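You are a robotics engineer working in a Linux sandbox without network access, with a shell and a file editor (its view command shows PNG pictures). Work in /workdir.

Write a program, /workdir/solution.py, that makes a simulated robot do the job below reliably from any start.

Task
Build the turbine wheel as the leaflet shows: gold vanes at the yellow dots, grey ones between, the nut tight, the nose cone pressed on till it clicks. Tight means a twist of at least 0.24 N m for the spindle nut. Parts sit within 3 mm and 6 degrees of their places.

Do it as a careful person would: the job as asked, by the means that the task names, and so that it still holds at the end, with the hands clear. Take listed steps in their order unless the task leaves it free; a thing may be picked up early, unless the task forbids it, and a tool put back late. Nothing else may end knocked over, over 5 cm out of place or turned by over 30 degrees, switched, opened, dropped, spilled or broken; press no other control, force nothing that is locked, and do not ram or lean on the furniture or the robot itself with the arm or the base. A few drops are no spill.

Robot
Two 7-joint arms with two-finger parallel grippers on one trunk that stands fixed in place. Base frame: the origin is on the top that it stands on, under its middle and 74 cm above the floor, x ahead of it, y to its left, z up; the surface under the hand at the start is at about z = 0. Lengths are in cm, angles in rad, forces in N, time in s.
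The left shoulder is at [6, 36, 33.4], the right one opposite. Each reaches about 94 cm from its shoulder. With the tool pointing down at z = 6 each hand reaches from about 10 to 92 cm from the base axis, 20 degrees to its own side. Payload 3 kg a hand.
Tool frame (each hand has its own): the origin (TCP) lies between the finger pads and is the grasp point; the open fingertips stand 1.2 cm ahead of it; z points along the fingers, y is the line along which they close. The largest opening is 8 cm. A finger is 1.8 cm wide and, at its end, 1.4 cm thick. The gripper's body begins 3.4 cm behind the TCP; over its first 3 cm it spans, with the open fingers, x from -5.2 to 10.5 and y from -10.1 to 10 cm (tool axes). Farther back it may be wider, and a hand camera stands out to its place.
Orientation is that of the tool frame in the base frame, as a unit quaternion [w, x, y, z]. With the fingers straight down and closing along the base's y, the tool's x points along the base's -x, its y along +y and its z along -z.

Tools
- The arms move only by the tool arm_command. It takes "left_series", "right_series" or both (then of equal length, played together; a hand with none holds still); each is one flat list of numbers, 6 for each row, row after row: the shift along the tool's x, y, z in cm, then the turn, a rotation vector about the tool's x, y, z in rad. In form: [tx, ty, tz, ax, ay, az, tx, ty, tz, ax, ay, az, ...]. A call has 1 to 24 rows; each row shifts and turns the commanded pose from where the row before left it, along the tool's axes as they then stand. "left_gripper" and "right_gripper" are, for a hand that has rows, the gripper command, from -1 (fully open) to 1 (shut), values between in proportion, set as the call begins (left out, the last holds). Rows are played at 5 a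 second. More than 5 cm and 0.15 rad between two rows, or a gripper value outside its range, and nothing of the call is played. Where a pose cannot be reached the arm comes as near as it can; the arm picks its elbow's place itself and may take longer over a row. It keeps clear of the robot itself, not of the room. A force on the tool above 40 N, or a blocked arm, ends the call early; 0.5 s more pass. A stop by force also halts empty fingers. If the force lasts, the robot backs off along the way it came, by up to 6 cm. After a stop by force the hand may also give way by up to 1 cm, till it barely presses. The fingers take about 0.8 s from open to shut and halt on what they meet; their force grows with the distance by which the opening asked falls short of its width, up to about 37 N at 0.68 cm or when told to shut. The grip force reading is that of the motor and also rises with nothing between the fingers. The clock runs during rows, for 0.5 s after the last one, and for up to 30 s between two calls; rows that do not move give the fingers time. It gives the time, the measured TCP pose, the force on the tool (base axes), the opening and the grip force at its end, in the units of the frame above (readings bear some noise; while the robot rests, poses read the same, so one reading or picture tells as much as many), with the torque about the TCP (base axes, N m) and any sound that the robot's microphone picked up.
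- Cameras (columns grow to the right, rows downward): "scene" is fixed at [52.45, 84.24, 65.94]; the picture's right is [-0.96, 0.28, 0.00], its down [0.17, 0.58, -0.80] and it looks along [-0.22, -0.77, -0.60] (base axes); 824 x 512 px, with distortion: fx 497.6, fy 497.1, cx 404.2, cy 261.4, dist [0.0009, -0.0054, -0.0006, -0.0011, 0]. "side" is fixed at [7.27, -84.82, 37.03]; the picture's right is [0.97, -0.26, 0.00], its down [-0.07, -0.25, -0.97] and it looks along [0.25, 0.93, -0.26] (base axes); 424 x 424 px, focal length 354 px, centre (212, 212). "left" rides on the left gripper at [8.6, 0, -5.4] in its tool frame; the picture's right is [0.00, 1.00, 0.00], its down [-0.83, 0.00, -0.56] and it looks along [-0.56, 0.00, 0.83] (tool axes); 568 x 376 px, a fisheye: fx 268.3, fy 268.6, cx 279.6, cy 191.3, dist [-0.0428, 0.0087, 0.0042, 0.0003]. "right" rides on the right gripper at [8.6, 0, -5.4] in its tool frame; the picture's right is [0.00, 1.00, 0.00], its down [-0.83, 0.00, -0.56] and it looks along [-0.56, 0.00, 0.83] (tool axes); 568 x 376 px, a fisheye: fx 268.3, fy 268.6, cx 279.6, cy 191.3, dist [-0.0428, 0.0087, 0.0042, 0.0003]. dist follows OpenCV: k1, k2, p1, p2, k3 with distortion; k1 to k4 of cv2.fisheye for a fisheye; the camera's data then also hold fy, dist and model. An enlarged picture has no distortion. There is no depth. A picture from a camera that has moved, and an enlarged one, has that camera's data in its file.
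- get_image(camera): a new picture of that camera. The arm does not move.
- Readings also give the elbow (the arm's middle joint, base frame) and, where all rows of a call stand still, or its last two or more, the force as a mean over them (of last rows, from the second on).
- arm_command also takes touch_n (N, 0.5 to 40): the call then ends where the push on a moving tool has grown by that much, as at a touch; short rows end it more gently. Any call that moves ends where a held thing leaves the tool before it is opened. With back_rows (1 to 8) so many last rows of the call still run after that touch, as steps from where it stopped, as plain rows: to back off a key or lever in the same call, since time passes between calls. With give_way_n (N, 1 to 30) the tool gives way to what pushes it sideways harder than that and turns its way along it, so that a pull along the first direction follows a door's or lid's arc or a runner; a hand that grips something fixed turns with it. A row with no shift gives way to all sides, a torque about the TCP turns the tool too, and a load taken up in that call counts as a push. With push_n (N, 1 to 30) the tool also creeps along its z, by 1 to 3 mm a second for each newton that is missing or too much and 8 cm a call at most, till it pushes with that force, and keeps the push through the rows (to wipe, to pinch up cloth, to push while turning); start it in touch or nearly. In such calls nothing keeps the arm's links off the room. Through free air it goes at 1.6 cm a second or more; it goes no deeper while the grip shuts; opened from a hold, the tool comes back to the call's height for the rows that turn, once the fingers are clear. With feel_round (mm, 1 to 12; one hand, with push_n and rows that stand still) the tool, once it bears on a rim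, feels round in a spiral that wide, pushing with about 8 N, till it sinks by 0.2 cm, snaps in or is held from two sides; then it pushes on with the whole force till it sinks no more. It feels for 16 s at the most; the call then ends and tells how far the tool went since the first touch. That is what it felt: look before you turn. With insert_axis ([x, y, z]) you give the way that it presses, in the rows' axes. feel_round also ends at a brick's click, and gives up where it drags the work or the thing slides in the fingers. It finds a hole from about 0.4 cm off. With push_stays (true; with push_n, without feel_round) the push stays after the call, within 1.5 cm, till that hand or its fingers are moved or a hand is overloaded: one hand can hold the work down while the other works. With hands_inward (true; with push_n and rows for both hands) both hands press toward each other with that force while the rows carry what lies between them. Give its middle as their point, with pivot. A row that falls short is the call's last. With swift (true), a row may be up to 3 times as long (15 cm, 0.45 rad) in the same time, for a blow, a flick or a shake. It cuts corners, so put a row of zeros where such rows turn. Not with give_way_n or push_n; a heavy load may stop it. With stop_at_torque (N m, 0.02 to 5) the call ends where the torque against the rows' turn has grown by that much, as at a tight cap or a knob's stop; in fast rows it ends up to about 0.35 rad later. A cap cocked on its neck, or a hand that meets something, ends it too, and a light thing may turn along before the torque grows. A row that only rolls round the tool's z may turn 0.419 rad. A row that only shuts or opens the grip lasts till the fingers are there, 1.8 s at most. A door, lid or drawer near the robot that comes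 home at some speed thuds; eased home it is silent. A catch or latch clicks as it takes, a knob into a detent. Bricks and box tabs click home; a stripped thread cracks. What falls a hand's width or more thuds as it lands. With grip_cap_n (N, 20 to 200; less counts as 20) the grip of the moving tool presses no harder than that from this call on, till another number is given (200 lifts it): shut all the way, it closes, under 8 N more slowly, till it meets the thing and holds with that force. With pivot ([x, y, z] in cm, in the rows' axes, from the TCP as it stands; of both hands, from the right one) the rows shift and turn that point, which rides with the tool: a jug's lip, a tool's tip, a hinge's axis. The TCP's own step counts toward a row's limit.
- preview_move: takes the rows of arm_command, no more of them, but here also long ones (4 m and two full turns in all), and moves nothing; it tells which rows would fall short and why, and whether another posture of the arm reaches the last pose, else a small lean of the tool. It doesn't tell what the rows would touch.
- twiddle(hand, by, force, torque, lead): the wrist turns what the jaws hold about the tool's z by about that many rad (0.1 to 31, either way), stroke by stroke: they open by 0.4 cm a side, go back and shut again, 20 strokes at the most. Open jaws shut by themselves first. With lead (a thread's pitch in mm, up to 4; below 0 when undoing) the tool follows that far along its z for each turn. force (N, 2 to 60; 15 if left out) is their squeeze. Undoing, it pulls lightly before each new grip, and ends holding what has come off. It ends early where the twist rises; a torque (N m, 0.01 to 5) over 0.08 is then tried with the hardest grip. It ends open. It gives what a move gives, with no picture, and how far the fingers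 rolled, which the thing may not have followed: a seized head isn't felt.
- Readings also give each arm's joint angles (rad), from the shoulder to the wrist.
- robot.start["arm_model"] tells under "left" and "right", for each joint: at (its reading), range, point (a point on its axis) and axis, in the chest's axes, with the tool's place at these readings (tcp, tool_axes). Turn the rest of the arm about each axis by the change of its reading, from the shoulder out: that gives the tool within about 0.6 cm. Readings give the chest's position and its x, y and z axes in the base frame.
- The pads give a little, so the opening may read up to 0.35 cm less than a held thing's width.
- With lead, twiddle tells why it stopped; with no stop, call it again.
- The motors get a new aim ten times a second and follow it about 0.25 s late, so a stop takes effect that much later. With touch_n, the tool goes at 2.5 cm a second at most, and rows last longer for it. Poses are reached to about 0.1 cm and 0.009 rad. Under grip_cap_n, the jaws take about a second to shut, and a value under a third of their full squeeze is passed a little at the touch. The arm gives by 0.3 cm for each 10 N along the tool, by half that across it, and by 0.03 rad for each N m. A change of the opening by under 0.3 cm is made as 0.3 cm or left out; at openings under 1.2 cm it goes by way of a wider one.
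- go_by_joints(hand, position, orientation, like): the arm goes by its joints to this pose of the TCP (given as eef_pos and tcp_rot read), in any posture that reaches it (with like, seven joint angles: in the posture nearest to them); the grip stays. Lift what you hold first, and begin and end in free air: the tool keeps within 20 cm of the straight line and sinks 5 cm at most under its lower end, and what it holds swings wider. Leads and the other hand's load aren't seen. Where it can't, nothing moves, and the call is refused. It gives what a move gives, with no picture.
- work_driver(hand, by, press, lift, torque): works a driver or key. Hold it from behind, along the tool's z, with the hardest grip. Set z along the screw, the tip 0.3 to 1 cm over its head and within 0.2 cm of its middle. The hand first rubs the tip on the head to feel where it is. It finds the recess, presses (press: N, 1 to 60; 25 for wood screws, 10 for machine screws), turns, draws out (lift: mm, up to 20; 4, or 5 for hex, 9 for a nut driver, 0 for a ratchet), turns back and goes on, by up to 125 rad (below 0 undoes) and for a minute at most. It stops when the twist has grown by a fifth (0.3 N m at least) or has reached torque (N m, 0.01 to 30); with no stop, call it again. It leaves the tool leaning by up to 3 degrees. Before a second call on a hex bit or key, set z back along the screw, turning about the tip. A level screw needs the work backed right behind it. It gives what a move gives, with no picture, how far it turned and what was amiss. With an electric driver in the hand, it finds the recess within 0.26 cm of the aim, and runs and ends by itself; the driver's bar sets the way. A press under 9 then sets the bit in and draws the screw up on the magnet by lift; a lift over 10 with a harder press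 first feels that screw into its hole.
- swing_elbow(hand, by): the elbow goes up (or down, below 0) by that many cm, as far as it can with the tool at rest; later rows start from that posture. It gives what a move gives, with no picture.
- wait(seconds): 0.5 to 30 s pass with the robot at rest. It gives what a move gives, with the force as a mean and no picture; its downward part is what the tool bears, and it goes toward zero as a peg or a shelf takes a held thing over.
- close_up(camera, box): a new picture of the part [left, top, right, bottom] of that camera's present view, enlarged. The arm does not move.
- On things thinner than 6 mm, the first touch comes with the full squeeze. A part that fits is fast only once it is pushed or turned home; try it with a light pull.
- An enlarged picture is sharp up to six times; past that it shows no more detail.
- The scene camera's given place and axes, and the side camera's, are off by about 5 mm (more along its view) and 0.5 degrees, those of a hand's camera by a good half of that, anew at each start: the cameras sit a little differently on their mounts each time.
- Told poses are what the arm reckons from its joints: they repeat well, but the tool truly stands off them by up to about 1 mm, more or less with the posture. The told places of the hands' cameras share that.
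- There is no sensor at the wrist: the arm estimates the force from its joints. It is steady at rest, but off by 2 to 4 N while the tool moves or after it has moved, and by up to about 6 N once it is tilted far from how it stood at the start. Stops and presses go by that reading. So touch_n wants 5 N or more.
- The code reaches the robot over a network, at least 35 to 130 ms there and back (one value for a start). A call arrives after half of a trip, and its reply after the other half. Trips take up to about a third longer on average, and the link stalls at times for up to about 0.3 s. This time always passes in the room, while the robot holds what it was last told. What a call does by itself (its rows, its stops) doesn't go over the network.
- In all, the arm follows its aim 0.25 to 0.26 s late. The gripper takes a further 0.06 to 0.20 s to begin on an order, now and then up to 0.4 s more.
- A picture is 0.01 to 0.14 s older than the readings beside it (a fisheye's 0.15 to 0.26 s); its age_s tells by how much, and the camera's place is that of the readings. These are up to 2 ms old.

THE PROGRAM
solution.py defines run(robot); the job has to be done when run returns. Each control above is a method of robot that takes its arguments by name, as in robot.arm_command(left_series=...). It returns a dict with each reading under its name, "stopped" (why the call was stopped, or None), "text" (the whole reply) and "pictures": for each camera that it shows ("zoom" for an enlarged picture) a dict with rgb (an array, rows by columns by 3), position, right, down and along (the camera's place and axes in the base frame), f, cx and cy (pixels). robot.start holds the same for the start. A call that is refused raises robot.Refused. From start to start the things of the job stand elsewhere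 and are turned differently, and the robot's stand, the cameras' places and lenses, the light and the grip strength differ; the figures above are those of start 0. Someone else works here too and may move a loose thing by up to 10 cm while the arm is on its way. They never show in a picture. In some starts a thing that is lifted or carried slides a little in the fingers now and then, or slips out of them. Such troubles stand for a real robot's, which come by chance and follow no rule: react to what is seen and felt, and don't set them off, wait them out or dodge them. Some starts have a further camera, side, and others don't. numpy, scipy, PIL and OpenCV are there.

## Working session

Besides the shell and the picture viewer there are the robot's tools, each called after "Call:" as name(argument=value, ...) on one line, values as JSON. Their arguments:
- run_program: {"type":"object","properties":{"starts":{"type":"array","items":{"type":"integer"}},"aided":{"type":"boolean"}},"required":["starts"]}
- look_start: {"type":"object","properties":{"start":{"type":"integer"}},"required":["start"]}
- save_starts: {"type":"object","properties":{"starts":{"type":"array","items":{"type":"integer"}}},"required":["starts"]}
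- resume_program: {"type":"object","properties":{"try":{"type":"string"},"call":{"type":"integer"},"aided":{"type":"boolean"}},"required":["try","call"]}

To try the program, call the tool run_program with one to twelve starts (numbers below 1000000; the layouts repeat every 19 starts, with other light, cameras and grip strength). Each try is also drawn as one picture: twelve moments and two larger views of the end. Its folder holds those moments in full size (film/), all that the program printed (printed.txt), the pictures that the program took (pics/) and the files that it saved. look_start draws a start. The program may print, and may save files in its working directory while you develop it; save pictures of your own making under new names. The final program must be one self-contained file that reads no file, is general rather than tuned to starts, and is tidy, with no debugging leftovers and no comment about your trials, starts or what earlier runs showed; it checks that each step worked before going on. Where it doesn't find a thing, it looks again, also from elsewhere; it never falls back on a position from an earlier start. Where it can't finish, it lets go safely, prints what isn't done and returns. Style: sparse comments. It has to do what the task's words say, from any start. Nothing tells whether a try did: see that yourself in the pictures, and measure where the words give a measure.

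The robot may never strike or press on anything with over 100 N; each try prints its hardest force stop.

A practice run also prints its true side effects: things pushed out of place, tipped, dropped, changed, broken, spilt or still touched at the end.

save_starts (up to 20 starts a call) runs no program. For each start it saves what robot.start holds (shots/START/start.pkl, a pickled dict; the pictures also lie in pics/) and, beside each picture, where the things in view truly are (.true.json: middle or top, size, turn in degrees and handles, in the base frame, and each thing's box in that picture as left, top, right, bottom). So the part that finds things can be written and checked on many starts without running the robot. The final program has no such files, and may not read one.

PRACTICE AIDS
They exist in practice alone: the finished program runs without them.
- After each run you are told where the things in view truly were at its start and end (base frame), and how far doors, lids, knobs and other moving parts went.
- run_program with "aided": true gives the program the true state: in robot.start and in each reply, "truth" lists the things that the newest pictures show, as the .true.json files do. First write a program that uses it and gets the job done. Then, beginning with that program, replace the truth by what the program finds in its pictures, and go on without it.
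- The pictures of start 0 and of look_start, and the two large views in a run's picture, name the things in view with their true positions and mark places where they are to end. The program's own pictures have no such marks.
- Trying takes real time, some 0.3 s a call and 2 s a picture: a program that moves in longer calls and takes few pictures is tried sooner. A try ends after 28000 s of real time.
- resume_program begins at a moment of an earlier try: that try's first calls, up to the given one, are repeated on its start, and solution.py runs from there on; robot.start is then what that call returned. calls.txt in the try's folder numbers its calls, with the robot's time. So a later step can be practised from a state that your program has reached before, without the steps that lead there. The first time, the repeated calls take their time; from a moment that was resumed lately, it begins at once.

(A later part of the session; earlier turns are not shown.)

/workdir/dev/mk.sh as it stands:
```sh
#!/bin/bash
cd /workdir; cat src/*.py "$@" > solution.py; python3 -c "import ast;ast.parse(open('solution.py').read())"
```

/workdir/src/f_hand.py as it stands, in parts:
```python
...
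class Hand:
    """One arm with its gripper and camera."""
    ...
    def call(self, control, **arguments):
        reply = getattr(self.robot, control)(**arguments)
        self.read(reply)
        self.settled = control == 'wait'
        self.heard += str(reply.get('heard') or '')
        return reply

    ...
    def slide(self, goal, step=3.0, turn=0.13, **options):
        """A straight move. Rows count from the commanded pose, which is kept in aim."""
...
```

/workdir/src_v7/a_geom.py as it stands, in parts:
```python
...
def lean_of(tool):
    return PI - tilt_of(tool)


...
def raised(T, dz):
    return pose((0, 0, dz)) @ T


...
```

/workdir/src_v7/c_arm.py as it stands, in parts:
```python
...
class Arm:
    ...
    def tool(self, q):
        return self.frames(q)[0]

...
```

View /tmp/m.png

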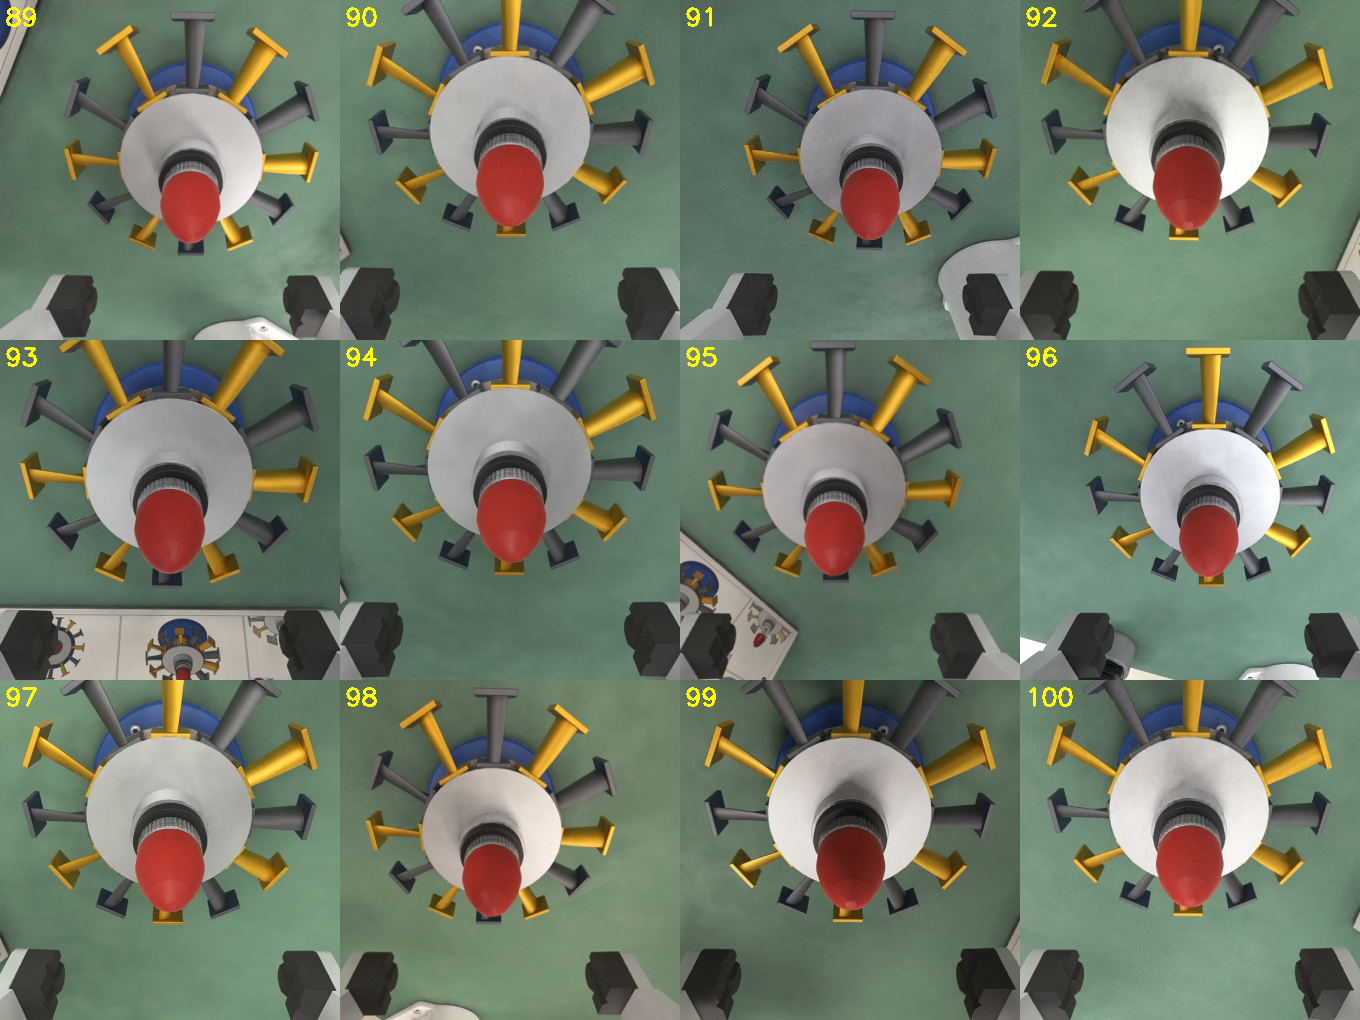

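Call:
run_program(starts=[101,102,103,104,105,106,107,110,121,125,122,108], aided=false)

```text
start 101: the program ran to its end; ended at 1103 s after 704 calls; force stops 0; side effects: none; picture: runs/053_start101/film.png
truly, at the start (base frame, cm): brass sleeve middle [23.8, 32.8, 0.8], turned 42.0 degrees; turbine disc middle [54.4, 37.5, 2.1], turned -133.0 degrees; gold turbine vane middle [20.8, 13.2, 1.1], turned 65.0 degrees; grey turbine vane middle [26.1, 9.3, 1.1], turned 93.0 degrees; gold turbine vane middle [31.7, 19.3, 1.1], turned 119.0 degrees; grey turbine vane middle [34.0, 10.7, 1.1], turned 94.0 degrees; gold turbine vane middle [36.7, 27.2, 1.1], turned 76.0 degrees; grey turbine vane middle [13.7, 19.6, 1.1], turned 111.0 degrees; gold turbine vane middle [19.6, -12.4, 1.1], turned -65.0 degrees; grey turbine vane middle [26.4, -8.7, 1.1], turned -65.0 degrees; gold turbine vane middle [35.2, -14.0, 1.1], turned 41.0 degrees; grey turbine vane middle [44.3, -13.8, 1.1], turned -71.0 degrees; gold turbine vane middle [21.3, -23.7, 1.1], turned 28.0 degrees; grey turbine vane middle [31.6, -22.4, 1.1], turned -55.0 degrees; cover plate middle [55.0, -29.3, 1.0], turned -150.0 degrees; thick washer middle [21.1, -34.5, 0.5], turned 47.0 degrees
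truly, at the end (base frame, cm): brass sleeve middle [37.5, 0.0, 4.8], turned -55.0 degrees; turbine disc middle [37.5, 0.0, 7.6], turned -33.0 degrees; gold turbine vane middle [37.2, -6.8, 6.9], turned -93.0 degrees; grey turbine vane middle [41.2, 5.7, 6.9], turned 57.0 degrees; gold turbine vane middle [31.4, -3.1, 6.9], turned -153.0 degrees; grey turbine vane middle [44.3, -0.3, 6.9], turned -3.0 degrees; gold turbine vane middle [31.8, 3.7, 6.9], turned 147.0 degrees; grey turbine vane middle [33.8, -5.7, 6.9], turned -123.0 degrees; gold turbine vane middle [43.2, -3.7, 6.9], turned -33.0 degrees; grey turbine vane middle [30.7, 0.4, 6.9], turned 177.0 degrees; gold turbine vane middle [43.6, 3.1, 6.9], turned 27.0 degrees; grey turbine vane middle [40.6, -6.1, 6.9], turned -63.0 degrees; gold turbine vane middle [37.8, 6.8, 6.9], turned 87.0 degrees; grey turbine vane middle [34.3, 6.1, 6.9], turned 117.0 degrees; cover plate middle [37.4, 0.0, 9.0], turned -154.0 degrees; thick washer middle [37.5, -0.1, 10.4], turned -18.0 degrees
The turbine wheel is built.

start 102: the program ran to its end; ended at 1306 s after 858 calls; force stops 0; side effects: none; picture: runs/053_start102/film.png
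truly, at the start (base frame, cm): brass sleeve middle [8.5, 11.2, 0.8], turned 64.0 degrees; turbine disc middle [46.8, 32.9, 2.1], turned 13.0 degrees; gold turbine vane middle [11.6, 18.8, 1.1], turned 96.0 degrees; grey turbine vane middle [16.1, 12.7, 1.1], turned 89.0 degrees; gold turbine vane middle [19.6, 26.8, 1.1], turned 74.0 degrees; grey turbine vane middle [23.7, 13.0, 1.1], turned 60.0 degrees; gold turbine vane middle [30.8, 24.0, 1.1], turned 74.0 degrees; grey turbine vane middle [3.4, 22.9, 1.1], turned 132.0 degrees; gold turbine vane middle [21.9, -11.0, 1.1], turned -76.0 degrees; grey turbine vane middle [10.6, -15.1, 1.1], turned -73.0 degrees; gold turbine vane middle [39.5, -16.4, 1.1], turned -71.0 degrees; grey turbine vane middle [21.1, -24.9, 1.1], turned -89.0 degrees; gold turbine vane middle [4.4, -13.0, 1.1], turned -71.0 degrees; grey turbine vane middle [32.1, -13.6, 1.1], turned -55.0 degrees; cover plate middle [12.1, -1.2, 1.0], turned 170.0 degrees; thick washer middle [23.6, -42.2, 0.5], turned 122.0 degrees
truly, at the end (base frame, cm): brass sleeve middle [27.6, 0.0, 4.8], turned 5.0 degrees; turbine disc middle [27.5, 0.0, 7.6], turned 30.0 degrees; gold turbine vane middle [27.6, -6.8, 6.9], turned -90.0 degrees; grey turbine vane middle [34.3, 0.1, 6.9], turned 1.0 degrees; gold turbine vane middle [21.6, 3.4, 6.9], turned 150.0 degrees; grey turbine vane middle [30.9, 5.9, 6.9], turned 60.0 degrees; gold turbine vane middle [27.5, 6.8, 6.9], turned 91.0 degrees; grey turbine vane middle [20.6, 0.0, 6.9], turned -180.0 degrees; gold turbine vane middle [33.4, -3.4, 6.9], turned -30.0 degrees; grey turbine vane middle [24.2, -5.9, 6.9], turned -120.0 degrees; gold turbine vane middle [33.4, 3.4, 6.9], turned 30.0 degrees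; grey turbine vane middle [24.1, 5.9, 6.9], turned 120.0 degrees; gold turbine vane middle [21.6, -3.5, 6.9], turned -150.0 degrees; grey turbine vane middle [31.0, -5.9, 6.9], turned -60.0 degrees; cover plate middle [27.6, 0.0, 9.0], turned 170.0 degrees; thick washer middle [27.5, 0.0, 10.4], turned -86.0 degrees
Trying again: the cover plate was missed by the fingers.
Trying again: the disc caught on the way in.
Trying again: the grey vane slipped out of the fingers.
Trying again: the grey vane slipped out of the fingers.
The turbine wheel is built.

start 103: the program ran to its end; ended at 1048 s after 677 calls; force stops 0; side effects: none; picture: runs/053_start103/film.png
truly, at the start (base frame, cm): brass sleeve middle [11.0, 22.7, 0.8], turned -62.0 degrees; turbine disc middle [45.3, 30.7, 2.1], turned -123.0 degrees; gold turbine vane middle [14.0, 2.1, 1.1], turned -35.0 degrees; grey turbine vane middle [39.1, 6.7, 1.1], turned 69.0 degrees; gold turbine vane middle [13.3, 10.2, 1.1], turned 72.0 degrees; grey turbine vane middle [21.0, 12.2, 1.1], turned 55.0 degrees; gold turbine vane middle [46.8, 16.6, 1.1], turned -9.0 degrees; grey turbine vane middle [25.8, 19.8, 1.1], turned 99.0 degrees; gold turbine vane middle [26.0, -20.2, 1.1], turned -72.0 degrees; grey turbine vane middle [18.9, -14.8, 1.1], turned -66.0 degrees; gold turbine vane middle [40.5, -14.5, 1.1], turned -77.0 degrees; grey turbine vane middle [25.7, -28.2, 1.1], turned -114.0 degrees; gold turbine vane middle [33.3, -18.5, 1.1], turned -133.0 degrees; grey turbine vane middle [31.6, -27.0, 1.1], turned -85.0 degrees; cover plate middle [42.0, -30.1, 1.0], turned -14.0 degrees; thick washer middle [24.1, -48.6, 0.5], turned 120.0 degrees
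truly, at the end (base frame, cm): brass sleeve middle [32.5, -5.0, 4.8], turned 176.0 degrees; turbine disc middle [32.5, -5.0, 7.6], turned -152.0 degrees; gold turbine vane middle [26.7, -1.4, 6.9], turned 148.0 degrees; grey turbine vane middle [36.2, 0.8, 6.9], turned 58.0 degrees; gold turbine vane middle [38.5, -1.8, 6.9], turned 28.0 degrees; grey turbine vane middle [29.3, 1.0, 6.9], turned 118.0 degrees; gold turbine vane middle [32.2, -11.8, 6.9], turned -92.0 degrees; grey turbine vane middle [25.7, -4.7, 6.9], turned 178.0 degrees; gold turbine vane middle [32.8, 1.8, 6.9], turned 88.0 degrees; grey turbine vane middle [39.3, -5.3, 6.9], turned -2.0 degrees; gold turbine vane middle [38.2, -8.6, 6.9], turned -32.0 degrees; grey turbine vane middle [28.9, -10.7, 6.9], turned -122.0 degrees; gold turbine vane middle [26.5, -8.2, 6.9], turned -152.0 degrees; grey turbine vane middle [35.7, -11.0, 6.9], turned -62.0 degrees; cover plate middle [32.5, -4.9, 9.0], turned -16.0 degrees; thick washer middle [32.5, -5.0, 10.4], turned -63.0 degrees
The turbine wheel is built.

start 104: the program ran to its end; ended at 1085 s after 714 calls; force stops 0; side effects: none; picture: runs/053_start104/film.png
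truly, at the start (base frame, cm): brass sleeve middle [45.3, 20.1, 0.8], turned -145.0 degrees; turbine disc middle [48.1, 3.7, 2.1], turned 169.0 degrees; gold turbine vane middle [27.0, -0.8, 1.1], turned 61.0 degrees; grey turbine vane middle [26.5, 9.6, 1.1], turned 103.0 degrees; gold turbine vane middle [20.2, 6.8, 1.1], turned 106.0 degrees; grey turbine vane middle [36.9, 11.1, 1.1], turned 98.0 degrees; gold turbine vane middle [35.9, 19.0, 1.1], turned 67.0 degrees; grey turbine vane middle [22.6, 17.1, 1.1], turned 89.0 degrees; gold turbine vane middle [29.9, -14.4, 1.1], turned -77.0 degrees; grey turbine vane middle [18.9, -17.5, 1.1], turned -109.0 degrees; gold turbine vane middle [35.6, -19.5, 1.1], turned -72.0 degrees; grey turbine vane middle [29.6, -28.4, 1.1], turned -95.0 degrees; gold turbine vane middle [31.9, -37.5, 1.1], turned -87.0 degrees; grey turbine vane middle [35.2, -29.6, 1.1], turned -60.0 degrees; cover plate middle [48.4, -21.3, 1.0], turned 148.0 degrees; thick washer middle [19.6, -44.6, 0.5], turned 152.0 degrees
truly, at the end (base frame, cm): brass sleeve middle [37.5, -5.0, 4.8], turned -175.0 degrees; turbine disc middle [37.5, -5.0, 7.6], turned 150.0 degrees; gold turbine vane middle [31.6, -8.4, 6.9], turned -150.0 degrees; grey turbine vane middle [40.9, 0.9, 6.9], turned 60.0 degrees; gold turbine vane middle [37.5, -11.8, 6.9], turned -90.0 degrees; grey turbine vane middle [40.9, -10.9, 6.9], turned -60.0 degrees; gold turbine vane middle [31.5, -1.6, 6.9], turned 150.0 degrees; grey turbine vane middle [44.3, -5.0, 6.9], turned 0.0 degrees; gold turbine vane middle [43.4, -1.6, 6.9], turned 30.0 degrees; grey turbine vane middle [34.1, -10.9, 6.9], turned -120.0 degrees; gold turbine vane middle [43.4, -8.4, 6.9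], turned -30.0 degrees; grey turbine vane middle [30.7, -5.0, 6.9], turned -180.0 degrees; gold turbine vane middle [37.5, 1.8, 6.9], turned 90.0 degrees; grey turbine vane middle [34.0, 0.9, 6.9], turned 120.0 degrees; cover plate middle [37.4, -5.0, 9.0], turned 148.0 degrees; thick washer middle [37.5, -5.0, 10.4], turned 149.0 degrees
Trying again: the gold vane slipped out of the fingers.
Trying again: the nut slipped out of the fingers.
Trying again: the nose cone slipped out of the fingers.
The turbine wheel is built.

start 105: the program ran to its end; ended at 1188 s after 728 calls; force stops 0; side effects: none; picture: runs/053_start105/film.png
truly, at the start (base frame, cm): brass sleeve middle [9.9, 17.8, 0.8], turned -12.0 degrees; turbine disc middle [49.8, 28.0, 2.1], turned 175.0 degrees; gold turbine vane middle [13.9, 10.2, 1.1], turned 68.0 degrees; grey turbine vane middle [23.6, 8.0, 1.1], turned 77.0 degrees; gold turbine vane middle [30.0, 17.2, 1.1], turned 124.0 degrees; grey turbine vane middle [38.8, 13.4, 1.1], turned 158.0 degrees; gold turbine vane middle [39.3, 29.8, 1.1], turned 73.0 degrees; grey turbine vane middle [22.2, 20.6, 1.1], turned 121.0 degrees; gold turbine vane middle [30.5, -14.3, 1.1], turned -58.0 degrees; grey turbine vane middle [24.0, -15.7, 1.1], turned -110.0 degrees; gold turbine vane middle [37.2, -11.0, 1.1], turned -103.0 degrees; grey turbine vane middle [38.5, -19.4, 1.1], turned -103.0 degrees; gold turbine vane middle [30.7, -25.1, 1.1], turned -92.0 degrees; grey turbine vane middle [43.2, -30.3, 1.1], turned 157.0 degrees; cover plate middle [11.0, -17.0, 1.0], turned -54.0 degrees; thick washer middle [23.4, -1.4, 0.5], turned -21.0 degrees
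truly, at the end (base frame, cm): brass sleeve middle [37.5, 0.0, 4.8], turned -41.0 degrees; turbine disc middle [37.5, 0.0, 7.6], turned 149.0 degrees; gold turbine vane middle [37.4, -6.8, 6.9], turned -91.0 degrees; grey turbine vane middle [44.3, -0.1, 6.9], turned -1.0 degrees; gold turbine vane middle [31.7, 3.5, 6.9], turned 149.0 degrees; grey turbine vane middle [41.0, 5.9, 6.9], turned 59.0 degrees; gold turbine vane middle [43.5, 3.3, 6.9], turned 29.0 degrees; grey turbine vane middle [34.0, -5.9, 6.9], turned -121.0 degrees; gold turbine vane middle [31.5, -3.3, 6.9], turned -151.0 degrees; grey turbine vane middle [40.8, -6.0, 6.9], turned -61.0 degrees; gold turbine vane middle [37.6, 6.9, 6.9], turned 89.0 degrees; grey turbine vane middle [34.2, 6.0, 6.9], turned 119.0 degrees; gold turbine vane middle [43.4, -3.5, 6.9], turned -31.0 degrees; grey turbine vane middle [30.7, 0.1, 6.9], turned 179.0 degrees; cover plate middle [37.5, 0.0, 9.0], turned -29.0 degrees; thick washer middle [37.5, 0.1, 10.4], turned -135.0 degrees
Trying again: the gold vane slipped out of the fingers.
Trying again: the disc slipped out of the fingers.
The turbine wheel is built.

start 106: the program ran to its end; ended at 1503 s after 924 calls; force stops 0; side effects: none; picture: runs/053_start106/film.png
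truly, at the start (base frame, cm): brass sleeve middle [13.5, 60.5, 0.8], turned -127.0 degrees; turbine disc middle [51.0, 57.0, 2.1], turned -130.0 degrees; gold turbine vane middle [18.5, 40.7, 1.1], turned 110.0 degrees; grey turbine vane middle [38.9, 33.9, 1.1], turned 117.0 degrees; gold turbine vane middle [25.1, 52.6, 1.1], turned -126.0 degrees; grey turbine vane middle [22.8, 29.6, 1.1], turned 75.0 degrees; gold turbine vane middle [41.3, 42.5, 1.1], turned 104.0 degrees; grey turbine vane middle [10.3, 46.6, 1.1], turned 130.0 degrees; gold turbine vane middle [26.7, 15.1, 1.1], turned -115.0 degrees; grey turbine vane middle [21.4, 6.6, 1.1], turned -86.0 degrees; gold turbine vane middle [42.8, 9.9, 1.1], turned -70.0 degrees; grey turbine vane middle [27.5, -3.3, 1.1], turned -101.0 degrees; gold turbine vane middle [16.2, -1.5, 1.1], turned -129.0 degrees; grey turbine vane middle [34.6, 4.1, 1.1], turned -109.0 degrees; cover plate middle [48.0, -6.4, 1.0], turned 36.0 degrees; thick washer middle [9.1, -6.5, 0.5], turned 86.0 degrees
truly, at the end (base frame, cm): brass sleeve middle [32.5, 25.0, 4.8], turned 83.0 degrees; turbine disc middle [32.5, 25.0, 7.6], turned 149.0 degrees; gold turbine vane middle [38.3, 21.5, 6.9], turned -31.0 degrees; grey turbine vane middle [39.3, 24.9, 6.9], turned -2.0 degrees; gold turbine vane middle [26.7, 28.6, 6.9], turned 149.0 degrees; grey turbine vane middle [35.8, 19.1, 6.9], turned -61.0 degrees; gold turbine vane middle [26.5, 21.8, 6.9], turned -151.0 degrees; grey turbine vane middle [29.2, 31.0, 6.9], turned 118.0 degrees; gold turbine vane middle [38.5, 28.3, 6.9], turned 28.0 degrees; grey turbine vane middle [36.1, 30.9, 6.9], turned 59.0 degrees; gold turbine vane middle [32.3, 18.2, 6.9], turned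 -91.0 degrees; grey turbine vane middle [25.7, 25.2, 6.9], turned 179.0 degrees; gold turbine vane middle [32.7, 31.8, 6.9], turned 89.0 degrees; grey turbine vane middle [29.0, 19.2, 6.9], turned -121.0 degrees; cover plate middle [32.4, 25.1, 9.0], turned 63.0 degrees; thick washer middle [32.4, 25.0, 10.4], turned 6.0 degrees
Trying again: the washer caught on the way in.
The turbine wheel is built.

start 107: the program ran to its end; ended at 980 s after 629 calls; force stops 0; side effects: none; picture: runs/053_start107/film.png
truly, at the start (base frame, cm): brass sleeve middle [31.2, 35.3, 0.8], turned -71.0 degrees; turbine disc middle [55.7, 31.3, 2.1], turned -152.0 degrees; gold turbine vane middle [18.3, 8.2, 1.1], turned 90.0 degrees; grey turbine vane middle [29.5, 16.2, 1.1], turned 94.0 degrees; gold turbine vane middle [23.8, 17.1, 1.1], turned -101.0 degrees; grey turbine vane middle [43.6, 11.4, 1.1], turned 66.0 degrees; gold turbine vane middle [33.2, 28.2, 1.1], turned 96.0 degrees; grey turbine vane middle [36.6, 15.6, 1.1], turned 71.0 degrees; gold turbine vane middle [25.9, -8.0, 1.1], turned -89.0 degrees; grey turbine vane middle [22.2, -16.3, 1.1], turned -69.0 degrees; gold turbine vane middle [30.9, -12.2, 1.1], turned -99.0 degrees; grey turbine vane middle [36.9, -17.7, 1.1], turned -81.0 degrees; gold turbine vane middle [24.8, -28.6, 1.1], turned -25.0 degrees; grey turbine vane middle [34.8, -27.6, 1.1], turned -87.0 degrees; cover plate middle [51.8, -35.0, 1.0], turned -3.0 degrees; thick washer middle [45.2, -11.4, 0.5], turned -2.0 degrees
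truly, at the end (base frame, cm): brass sleeve middle [37.5, 0.0, 4.8], turned -101.0 degrees; turbine disc middle [37.5, 0.0, 7.6], turned -150.0 degrees; gold turbine vane middle [31.5, 3.5, 6.9], turned 150.0 degrees; grey turbine vane middle [44.3, 0.0, 6.9], turned -1.0 degrees; gold turbine vane middle [37.4, -6.8, 6.9], turned -90.0 degrees; grey turbine vane middle [40.8, -5.9, 6.9], turned -60.0 degrees; gold turbine vane middle [31.5, -3.4, 6.9], turned -150.0 degrees; grey turbine vane middle [40.9, 5.9, 6.9], turned 59.0 degrees; gold turbine vane middle [43.4, 3.4, 6.9], turned 29.0 degrees; grey turbine vane middle [34.1, 6.0, 6.9], turned 119.0 degrees; gold turbine vane middle [37.5, 6.9, 6.9], turned 89.0 degrees; grey turbine vane middle [30.6, 0.1, 6.9], turned 180.0 degrees; gold turbine vane middle [43.4, -3.4, 6.9], turned -30.0 degrees; grey turbine vane middle [34.0, -5.9, 6.9], turned -120.0 degrees; cover plate middle [37.5, 0.1, 9.0], turned 56.0 degrees; thick washer middle [37.5, 0.0, 10.4], turned -4.0 degrees
Trying again: the nose cone caught on the way in.
The turbine wheel is built.

start 110: the program ran to its end; ended at 1484 s after 925 calls; force stops 0; side effects: none; picture: runs/053_start110/film.png
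truly, at the start (base frame, cm): brass sleeve middle [8.5, 59.3, 0.8], turned -27.0 degrees; turbine disc middle [43.7, 51.2, 2.1], turned 6.0 degrees; gold turbine vane middle [19.3, 34.8, 1.1], turned 104.0 degrees; grey turbine vane middle [26.8, 38.8, 1.1], turned 101.0 degrees; gold turbine vane middle [27.6, 49.5, 1.1], turned 86.0 degrees; grey turbine vane middle [34.7, 36.7, 1.1], turned 106.0 degrees; gold turbine vane middle [33.0, 48.4, 1.1], turned 114.0 degrees; grey turbine vane middle [11.5, 46.0, 1.1], turned 100.0 degrees; gold turbine vane middle [18.5, 16.6, 1.1], turned -81.0 degrees; grey turbine vane middle [10.1, 14.2, 1.1], turned -60.0 degrees; gold turbine vane middle [26.7, 6.9, 1.1], turned -58.0 degrees; grey turbine vane middle [15.5, 4.2, 1.1], turned -90.0 degrees; gold turbine vane middle [7.5, 5.2, 1.1], turned -76.0 degrees; grey turbine vane middle [25.0, -3.2, 1.1], turned -117.0 degrees; cover plate middle [43.0, 5.3, 1.0], turned 154.0 degrees; thick washer middle [39.6, -13.6, 0.5], turned -160.0 degrees
truly, at the end (base frame, cm): brass sleeve middle [32.5, 25.0, 4.8], turned 123.0 degrees; turbine disc middle [32.5, 25.0, 7.6], turned 29.0 degrees; gold turbine vane middle [26.5, 21.7, 6.9], turned -151.0 degrees; grey turbine vane middle [29.1, 30.9, 6.9], turned 120.0 degrees; gold turbine vane middle [26.6, 28.5, 6.9], turned 149.0 degrees; grey turbine vane middle [39.3, 24.9, 6.9], turned -1.0 degrees; gold turbine vane middle [38.5, 28.4, 6.9], turned 29.0 degrees; grey turbine vane middle [25.7, 25.1, 6.9], turned 179.0 degrees; gold turbine vane middle [32.4, 18.2, 6.9], turned -91.0 degrees; grey turbine vane middle [35.8, 19.0, 6.9], turned -61.0 degrees; gold turbine vane middle [38.4, 21.5, 6.9], turned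 -31.0 degrees; grey turbine vane middle [36.0, 30.9, 6.9], turned 59.0 degrees; gold turbine vane middle [32.6, 31.8, 6.9], turned 90.0 degrees; grey turbine vane middle [29.0, 19.1, 6.9], turned -121.0 degrees; cover plate middle [32.5, 25.0, 9.0], turned -177.0 degrees; thick washer middle [32.5, 25.1, 10.4], turned -131.0 degrees
Trying again: something is in the way of the grey vane.
Trying again: something is in the way of the grey vane.
The turbine wheel is built.

start 121: the program ran to its end; ended at 1468 s after 933 calls; force stops 0; side effects: none; picture: runs/053_start121/film.png
truly, at the start (base frame, cm): brass sleeve middle [8.5, 11.2, 0.8], turned 64.0 degrees; turbine disc middle [46.8, 32.9, 2.1], turned 13.0 degrees; gold turbine vane middle [11.6, 18.8, 1.1], turned 96.0 degrees; grey turbine vane middle [16.1, 12.7, 1.1], turned 89.0 degrees; gold turbine vane middle [19.6, 26.8, 1.1], turned 74.0 degrees; grey turbine vane middle [23.7, 12.9, 1.1], turned 60.0 degrees; gold turbine vane middle [30.8, 24.0, 1.1], turned 74.0 degrees; grey turbine vane middle [3.4, 22.9, 1.1], turned 132.0 degrees; gold turbine vane middle [21.9, -11.0, 1.1], turned -76.0 degrees; grey turbine vane middle [10.6, -15.1, 1.1], turned -73.0 degrees; gold turbine vane middle [39.5, -16.4, 1.1], turned -71.0 degrees; grey turbine vane middle [21.1, -24.9, 1.1], turned -89.0 degrees; gold turbine vane middle [4.3, -13.0, 1.1], turned -71.0 degrees; grey turbine vane middle [32.1, -13.6, 1.1], turned -55.0 degrees; cover plate middle [12.1, -1.2, 1.0], turned 170.0 degrees; thick washer middle [23.6, -42.2, 0.5], turned 122.0 degrees
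truly, at the end (base frame, cm): turbine disc middle [27.5, 0.0, 7.6], turned 31.0 degrees; gold turbine vane middle [21.6, 3.3, 6.9], turned 151.0 degrees; grey turbine vane middle [30.8, 5.9, 6.9], turned 61.0 degrees; gold turbine vane middle [21.6, -3.5, 6.9], turned -149.0 degrees; grey turbine vane middle [34.3, 0.0, 6.9], turned 1.0 degrees; gold turbine vane middle [33.4, 3.4, 6.9], turned 31.0 degrees; grey turbine vane middle [24.0, 5.8, 6.9], turned 121.0 degrees; gold turbine vane middle [27.6, -6.9, 6.9], turned -89.0 degrees; grey turbine vane middle [24.1, -6.0, 6.9], turned -119.0 degrees; gold turbine vane middle [33.4, -3.4, 6.9], turned -30.0 degrees; grey turbine vane middle [20.6, -0.1, 6.9], turned -179.0 degrees; gold turbine vane middle [27.4, 6.8, 6.9], turned 90.0 degrees; grey turbine vane middle [31.0, -5.9, 6.9], turned -60.0 degrees; cover plate middle [27.5, 0.0, 9.0], turned 170.0 degrees; thick washer middle [27.5, 0.0, 10.4], turned 120.0 degrees; spindle nut middle [27.5, 0.0, 11.6], turned 153.0 degrees
Trying again: the sleeve slipped out of the fingers.
Trying again: the nose cone caught on the way in.
Trying again: the nose cone caught on the way in.
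Trying again: the nose cone caught on the way in.
The turbine wheel is built.

start 125: the program ran to its end; ended at 1419 s after 904 calls; force stops 0; side effects: none; picture: runs/053_start125/film.png
truly, at the start (base frame, cm): brass sleeve middle [13.5, 60.5, 0.8], turned -127.0 degrees; turbine disc middle [51.0, 57.0, 2.1], turned -130.0 degrees; gold turbine vane middle [18.5, 40.7, 1.1], turned 110.0 degrees; grey turbine vane middle [38.9, 33.9, 1.1], turned 117.0 degrees; gold turbine vane middle [25.1, 52.6, 1.1], turned -126.0 degrees; grey turbine vane middle [22.8, 29.6, 1.1], turned 75.0 degrees; gold turbine vane middle [41.3, 42.5, 1.1], turned 104.0 degrees; grey turbine vane middle [10.3, 46.6, 1.1], turned 130.0 degrees; gold turbine vane middle [26.7, 15.1, 1.1], turned -115.0 degrees; grey turbine vane middle [21.4, 6.6, 1.1], turned -86.0 degrees; gold turbine vane middle [42.8, 9.8, 1.1], turned -70.0 degrees; grey turbine vane middle [27.5, -3.3, 1.1], turned -101.0 degrees; gold turbine vane middle [16.2, -1.5, 1.1], turned -129.0 degrees; grey turbine vane middle [34.6, 4.1, 1.1], turned -109.0 degrees; cover plate middle [48.0, -6.4, 1.0], turned 36.0 degrees; thick washer middle [9.1, -6.6, 0.5], turned 86.0 degrees
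truly, at the end (base frame, cm): brass sleeve middle [32.5, 25.0, 4.8], turned 83.0 degrees; turbine disc middle [32.5, 25.0, 7.6], turned -90.0 degrees; gold turbine vane middle [38.4, 21.5, 6.9], turned -30.0 degrees; grey turbine vane middle [25.7, 25.0, 6.9], turned 180.0 degrees; gold turbine vane middle [26.6, 28.4, 6.9], turned 150.0 degrees; grey turbine vane middle [35.9, 19.1, 6.9], turned -60.0 degrees; gold turbine vane middle [32.5, 31.8, 6.9], turned 89.0 degrees; grey turbine vane middle [29.1, 30.9, 6.9], turned 119.0 degrees; gold turbine vane middle [38.4, 28.4, 6.9], turned 29.0 degrees; grey turbine vane middle [39.3, 24.9, 6.9], turned 0.0 degrees; gold turbine vane middle [26.6, 21.6, 6.9], turned -150.0 degrees; grey turbine vane middle [35.9, 30.9, 6.9], turned 59.0 degrees; gold turbine vane middle [32.5, 18.2, 6.9], turned -90.0 degrees; grey turbine vane middle [29.0, 19.1, 6.9], turned -120.0 degrees; cover plate middle [32.5, 25.0, 9.0], turned 60.0 degrees; thick washer middle [32.5, 25.0, 10.4], turned -17.0 degrees
The turbine wheel is built.

start 122: the program ran to its end; ended at 1326 s after 838 calls; force stops 1, the hardest at 40 N; side effects: none; picture: runs/053_start122/film.png
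truly, at the start (base frame, cm): brass sleeve middle [11.0, 22.7, 0.8], turned -62.0 degrees; turbine disc middle [45.3, 30.7, 2.1], turned -123.0 degrees; gold turbine vane middle [14.0, 2.1, 1.1], turned -35.0 degrees; grey turbine vane middle [39.1, 6.7, 1.1], turned 69.0 degrees; gold turbine vane middle [13.3, 10.1, 1.1], turned 72.0 degrees; grey turbine vane middle [21.1, 12.2, 1.1], turned 55.0 degrees; gold turbine vane middle [46.8, 16.6, 1.1], turned -9.0 degrees; grey turbine vane middle [25.8, 19.7, 1.1], turned 99.0 degrees; gold turbine vane middle [26.0, -20.2, 1.1], turned -72.0 degrees; grey turbine vane middle [18.9, -14.8, 1.1], turned -66.0 degrees; gold turbine vane middle [40.5, -14.5, 1.1], turned -77.0 degrees; grey turbine vane middle [25.7, -28.2, 1.1], turned -114.0 degrees; gold turbine vane middle [33.3, -18.5, 1.1], turned -133.0 degrees; grey turbine vane middle [31.6, -27.0, 1.1], turned -85.0 degrees; cover plate middle [42.0, -30.1, 1.0], turned -14.0 degrees; thick washer middle [24.0, -48.6, 0.5], turned 120.0 degrees
truly, at the end (base frame, cm): brass sleeve middle [32.5, -5.0, 4.8], turned -80.0 degrees; turbine disc middle [32.5, -5.0, 7.6], turned -150.0 degrees; gold turbine vane middle [32.5, -11.8, 6.9], turned -90.0 degrees; grey turbine vane middle [35.9, -10.9, 6.9], turned -60.0 degrees; gold turbine vane middle [38.4, -1.6, 6.9], turned 30.0 degrees; grey turbine vane middle [35.9, 0.9, 6.9], turned 60.0 degrees; gold turbine vane middle [26.6, -1.6, 6.9], turned 150.0 degrees; grey turbine vane middle [29.1, 1.0, 6.9], turned 120.0 degrees; gold turbine vane middle [32.5, 1.9, 6.9], turned 90.0 degrees; grey turbine vane middle [39.3, -5.0, 6.9], turned 0.0 degrees; gold turbine vane middle [38.4, -8.4, 6.9],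 turned -30.0 degrees; grey turbine vane middle [29.1, -11.0, 6.9], turned -120.0 degrees; gold turbine vane middle [26.6, -8.4, 6.9], turned -149.0 degrees; grey turbine vane middle [25.7, -5.0, 6.9], turned -180.0 degrees; cover plate middle [32.5, -5.0, 9.0], turned -15.0 degrees; thick washer middle [32.5, -5.1, 10.4], turned -51.0 degrees
Trying again: the gold vane slipped out of the fingers.
Trying again: stopped (left hand): the held thing left the tool; the commanded pose is now the measured one.
Trying again: the gold vane slipped out of the fingers.
Trying again: the gold vane is not in its seat.
Trying again: stopped (left hand): the held thing left the tool; the commanded pose is now the measured one.
Trying again: the gold vane slipped out of the fingers.
Trying again: the washer slipped out of the fingers.
Trying again: the nut slipped out of the fingers.
The turbine wheel is built.

start 108: the program ran to its end; ended at 1192 s after 731 calls; force stops 0; side effects: none; picture: runs/053_start108/film.png
truly, at the start (base frame, cm): brass sleeve middle [39.7, 12.7, 0.8], turned -29.0 degrees; turbine disc middle [52.7, 37.5, 2.1], turned 115.0 degrees; gold turbine vane middle [10.9, 17.9, 1.1], turned 115.0 degrees; grey turbine vane middle [24.9, 15.9, 1.1], turned 112.0 degrees; gold turbine vane middle [25.0, 27.5, 1.1], turned 76.0 degrees; grey turbine vane middle [36.6, 23.3, 1.1], turned 80.0 degrees; gold turbine vane middle [31.9, 31.5, 1.1], turned 111.0 degrees; grey turbine vane middle [19.8, 34.6, 1.1], turned 92.0 degrees; gold turbine vane middle [15.0, -3.9, 1.1], turned -179.0 degrees; grey turbine vane middle [22.3, -11.0, 1.1], turned -55.0 degrees; gold turbine vane middle [39.3, -7.7, 1.1], turned -127.0 degrees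; grey turbine vane middle [24.8, -24.7, 1.1], turned -87.0 degrees; gold turbine vane middle [14.4, -15.8, 1.1], turned 179.0 degrees; grey turbine vane middle [30.9, -19.3, 1.1], turned -112.0 degrees; cover plate middle [44.7, -32.6, 1.0], turned -98.0 degrees; thick washer middle [21.7, 2.4, 0.5], turned 38.0 degrees
truly, at the end (base frame, cm): brass sleeve middle [32.5, 5.0, 4.8], turned -29.0 degrees; turbine disc middle [32.5, 5.0, 7.7], turned 29.0 degrees; gold turbine vane middle [26.6, 8.6, 6.9], turned 149.0 degrees; grey turbine vane middle [21.4, -19.8, 1.1], turned 92.0 degrees; gold turbine vane middle [38.4, 1.4, 6.9], turned -31.0 degrees; grey turbine vane middle [36.1, 10.9, 6.9], turned 59.0 degrees; gold turbine vane middle [32.3, -1.9, 6.9], turned -91.0 degrees; grey turbine vane middle [19.8, 34.6, 1.1], turned 92.0 degrees; gold turbine vane middle [38.5, 8.3, 6.8], turned 29.0 degrees; grey turbine vane middle [39.4, 4.9, 6.9], turned -1.0 degrees; gold turbine vane middle [26.5, 1.7, 6.8], turned -151.0 degrees; grey turbine vane middle [28.9, -0.9, 6.8], turned -121.0 degrees; gold turbine vane middle [32.6, 11.9, 6.9], turned 89.0 degrees; grey turbine vane middle [35.8, -1.0, 6.8], turned -61.0 degrees; cover plate middle [44.7, -32.6, 1.0], turned -98.0 degrees; thick washer middle [36.0, -42.1, 0.5], turned -112.0 degrees
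Trying again: the gold vane was missed by the fingers.
Trying again: the disc slipped out of the fingers.
Trying again: the grey vane slipped out of the fingers.
Trying again: the grey vane slipped out of the fingers.
Trying again: something is in the way of the grey vane.
Trying again: something is in the way of the grey vane.
Trying again: something is in the way of the grey vane.
Trying again: something is in the way of the grey vane.
Trying again: something is in the way of the grey vane.
Trying again: something is in the way of the grey vane.
Trying again: something is in the way of the grey vane.
Trying again: something is in the way of the grey vane.
Trying again: something is in the way of the grey vane.
Trying again: something is in the way of the grey vane.
Trying again: something is in the way of the grey vane.
Trying again: something is in the way of the grey vane.
Trying again: something is in the way of the grey vane.
Trying again: something is in the way of the grey vane.
Not finished: something is in the way of the grey vane. Not done: grey vane, cover plate, washer, nut, nose cone
```

```bash
cd /workdir; grep -n "close_up" runs/053_start108/calls.txt | tail -8 | awk '{printf "%s:%s ",$1,$2}'; echo; tail -42 runs/053_start108/calls.txt | awk '{printf "%s:%s:%s ",$1,$2,substr($4,1,5)}'; ls runs/053_start108/film; python3 - <<'E'
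import glob,cv2,numpy as np
d='runs/053_start108'
fs=sorted(glob.glob(d+'/pics/*_zoom.png'),key=lambda f:int(f.split('/')[-1].split('_')[0]))[-6:]
ims=[cv2.resize(cv2.imread(f),(400,400),interpolation=cv2.INTER_AREA) for f in fs]
for im,f in zip(ims,fs): cv2.putText(im,f.split('/')[-1],(5,25),0,0.7,(0,255,255),2)
fl=[cv2.resize(cv2.imread(f),(600,375)) for f in sorted(glob.glob(d+'/film/*.png'))[-2:]]
cv2.imwrite('/tmp/m.png',np.vstack([np.hstack(ims[:3]),np.hstack(ims[3:]),np.hstack(fl)]))
E
```

```text
541:541:796.5 557:557:826.6 561:561:833.6 573:573:850.8 584:584:862.6 593:593:887.5 607:607:904.5 613:613:919.2 
678:1067.6:arm_c 679:1070.6:arm_c 680:1072.3:arm_c 681:1078.9:go_by 682:1079.9:arm_c 683:1082.9:arm_c 684:1084.5:arm_c 685:1092.7:go_by 686:1096.0:go_by 687:1097.2:go_by 688:1098.4:go_by 689:1099.4:arm_c 690:1102.5:arm_c 691:1104.1:arm_c 692:1110.7:go_by 693:1111.7:arm_c 694:1114.6:arm_c 695:1116.2:arm_c 696:1127.1:go_by 697:1128.1:arm_c 698:1131.1:arm_c 699:1132.8:arm_c 700:1140.0:go_by 701:1142.3:go_by 702:1143.7:go_by 703:1144.9:go_by 704:1146.3:go_by 705:1146.6:previ 706:1147.7:arm_c 707:1147.9:previ 708:1149.1:arm_c 709:1150.5:arm_c 710:1152.9:arm_c 711:1154.8:arm_c 712:1165.5:go_by 713:1166.8:go_by 714:1176.9:go_by 715:1181.0:go_by 716:1185.6:go_by 717:1187.4:go_by 718:1189.0:go_by 719:1192.1:go_by 00_0s.png
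01_36s.png
02_78s.png
03_147s.png
04_208s.png
05_293s.png
06_407s.png
07_561s.png
08_730s.png
09_898s.png
10_1050s.png
11_1192s.png
```

View /tmp/m.png

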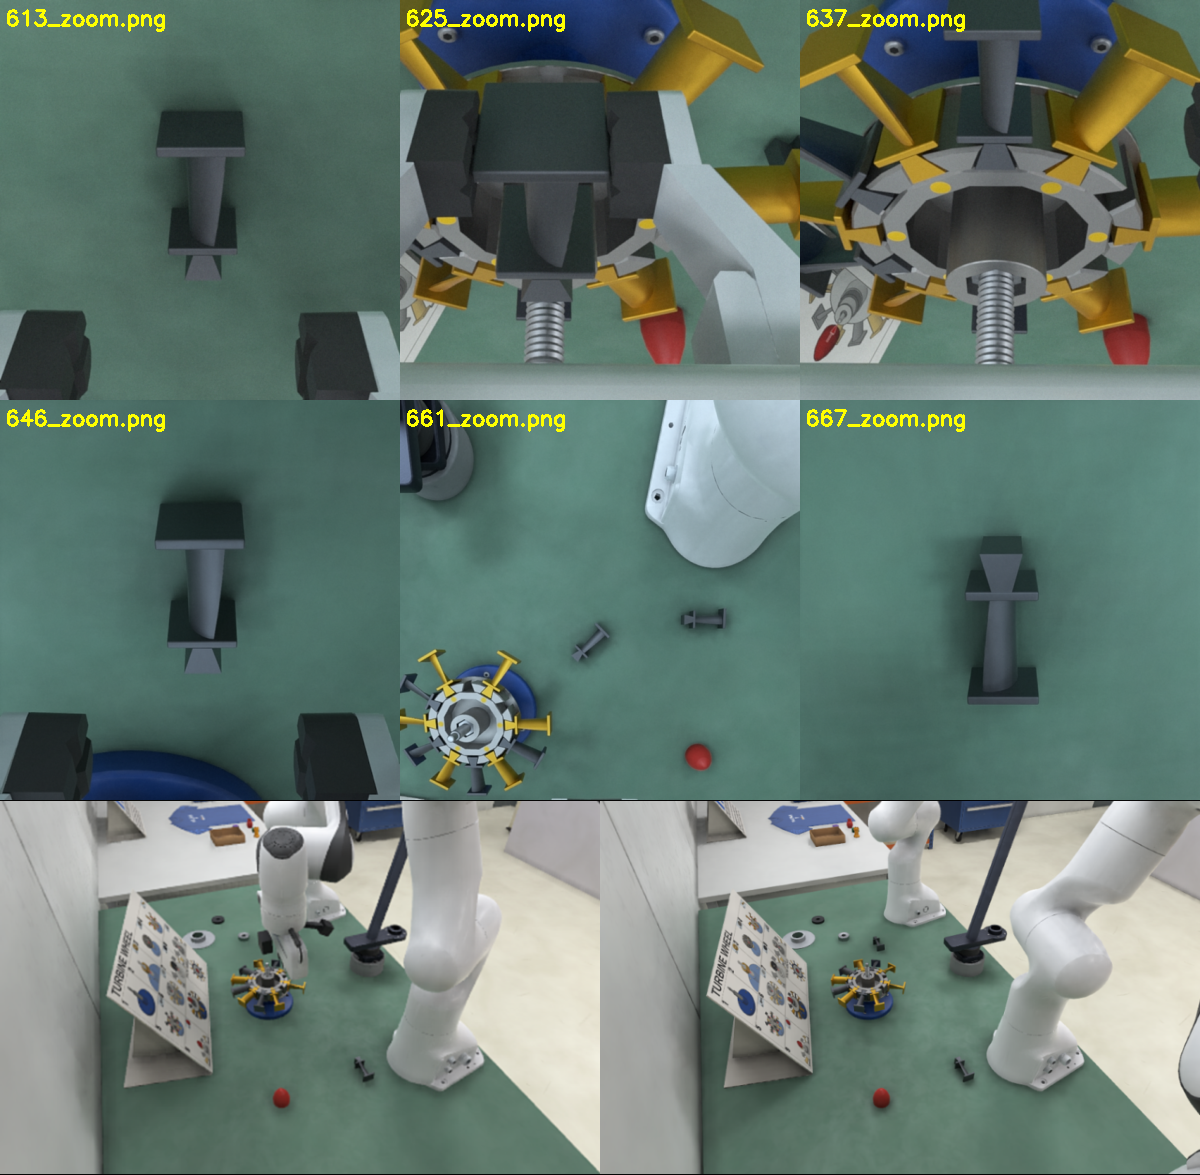

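```bash
cd /workdir; cp solution.py /workdir/dev/clean_v7.py; sed -n 608,640p runs/053_start108/calls.txt | awk '{printf "%s:%s:%s ",$1,$2,substr($4,1,5)}'; echo; cat runs/053_start108/pics/667_zoom.json | tr -d ' \n' | cut -c1-400; echo; tail -75 runs/053_start121/calls.txt | awk '{printf "%s:%s:%s ",$1,$2,substr($4,1,5)}'
```

```text
608:910.5:arm_c 609:913.6:go_by 610:916.0:go_by 611:918.0:go_by 612:919.1:wait 613:919.2:close 614:919.5:previ 615:920.3:arm_c 616:920.4:previ 617:921.4:arm_c 618:921.5:previ 619:924.1:arm_c 620:925.1:arm_c 621:926.9:arm_c 622:929.6:go_by 623:931.7:go_by 624:932.7:arm_c 625:935.7:arm_c 626:937.3:arm_c 627:940.4:go_by 628:942.4:go_by 629:943.4:arm_c 630:946.5:arm_c 631:948.2:arm_c 632:950.9:go_by 633:951.9:arm_c 634:955.2:arm_c 635:956.8:arm_c 636:963.0:go_by 637:965.4:go_by 638:967.7:go_by 639:969.6:go_by 640:970.8:go_by 
{"position":[27.35,14.86,14.78],"right":[-0.7099,-0.7042,-0.0033],"down":[-0.5847,0.5868,0.5601],"along":[-0.3925,0.3996,-0.8284],"f":614.1,"cx":293.7,"cy":417.2,"age_s":0.172}

851:1376.7:arm_c 852:1376.8:previ 853:1380.1:arm_c 854:1380.2:previ 855:1381.3:arm_c 856:1382.5:arm_c 857:1383.9:go_by 858:1385.0:wait 859:1385.1:close 860:1385.3:previ 861:1386.1:arm_c 862:1386.2:previ 863:1389.5:arm_c 864:1389.6:previ 865:1390.8:arm_c 866:1392.0:arm_c 867:1396.7:go_by 868:1397.7:arm_c 869:1401.0:arm_c 870:1402.2:arm_c 871:1404.0:arm_c 872:1406.1:go_by 873:1407.2:wait 874:1407.2:close 875:1408.4:arm_c 876:1410.3:go_by 877:1411.4:wait 878:1411.5:close 879:1411.8:previ 880:1412.5:arm_c 881:1412.6:previ 882:1413.6:arm_c 883:1413.7:previ 884:1416.3:arm_c 885:1417.8:arm_c 886:1419.5:arm_c 887:1422.6:go_by 888:1424.9:go_by 889:1426.0:wait 890:1426.1:close 891:1426.3:previ 892:1427.0:arm_c 893:1427.1:previ 894:1430.4:arm_c 895:1430.5:previ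 896:1431.6:arm_c 897:1432.8:arm_c 898:1434.3:go_by 899:1435.4:wait 900:1435.5:close 901:1435.7:previ 902:1436.5:arm_c 903:1436.5:previ 904:1440.0:arm_c 905:1440.1:previ 906:1441.2:arm_c 907:1442.2:arm_c 908:1443.4:arm_c 909:1444.2:arm_c 910:1445.9:arm_c 911:1449.1:arm_c 912:1450.1:arm_c 913:1451.0:arm_c 914:1452.0:arm_c 915:1453.0:arm_c 916:1454.0:arm_c 917:1455.0:arm_c 918:1456.0:arm_c 919:1457.4:arm_c 920:1458.9:arm_c 921:1460.0:wait 922:1460.1:close 923:1461.5:go_by 924:1464.5:go_by 925:1467.6:go_by 
```

```bash
cd /workdir; cat > /tmp/diag.py <<'E'

def run(robot):
    np.set_printoptions(precision=2,suppress=True,legacy="1.25")
    hands=[Hand(n,robot) for n in ('left','right')]
    h=min(hands,key=lambda h:h.tool[2,3]); top=h.tool.copy(); cone=h.opening>3
    def say(w,r=None): print(w,h.tool[:3,3],'F',h.force,'o',h.opening,r and r['stopped'])
    def pic(): robot.close_up(camera=h.name,box=[190,100,370,280])
    say(h.name+f' lean {lean_of(h.tool):.2f} q {h.q}'); pic()
    depth=3.55 if cone else 4
    say('touch',h.slide(raised(top,-depth),step=0.25 if cone else 0.3,touch_n=8))
    h.call('wait',seconds=1); say('rest'); pic()
    h.slide(raised(top,-1.5)); h.call('wait',seconds=1); say('up'); f0=h.force[2]
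    for d in np.arange(1.7,depth+0.3,0.2):
        r=h.slide(raised(top,-d),step=0.2); say(f'{d:.1f}',r)
        if r['stopped'] or h.force[2]-f0>14: break
    pic()
E
dev/mk.sh /tmp/diag.py
```

```text
(no output)
```

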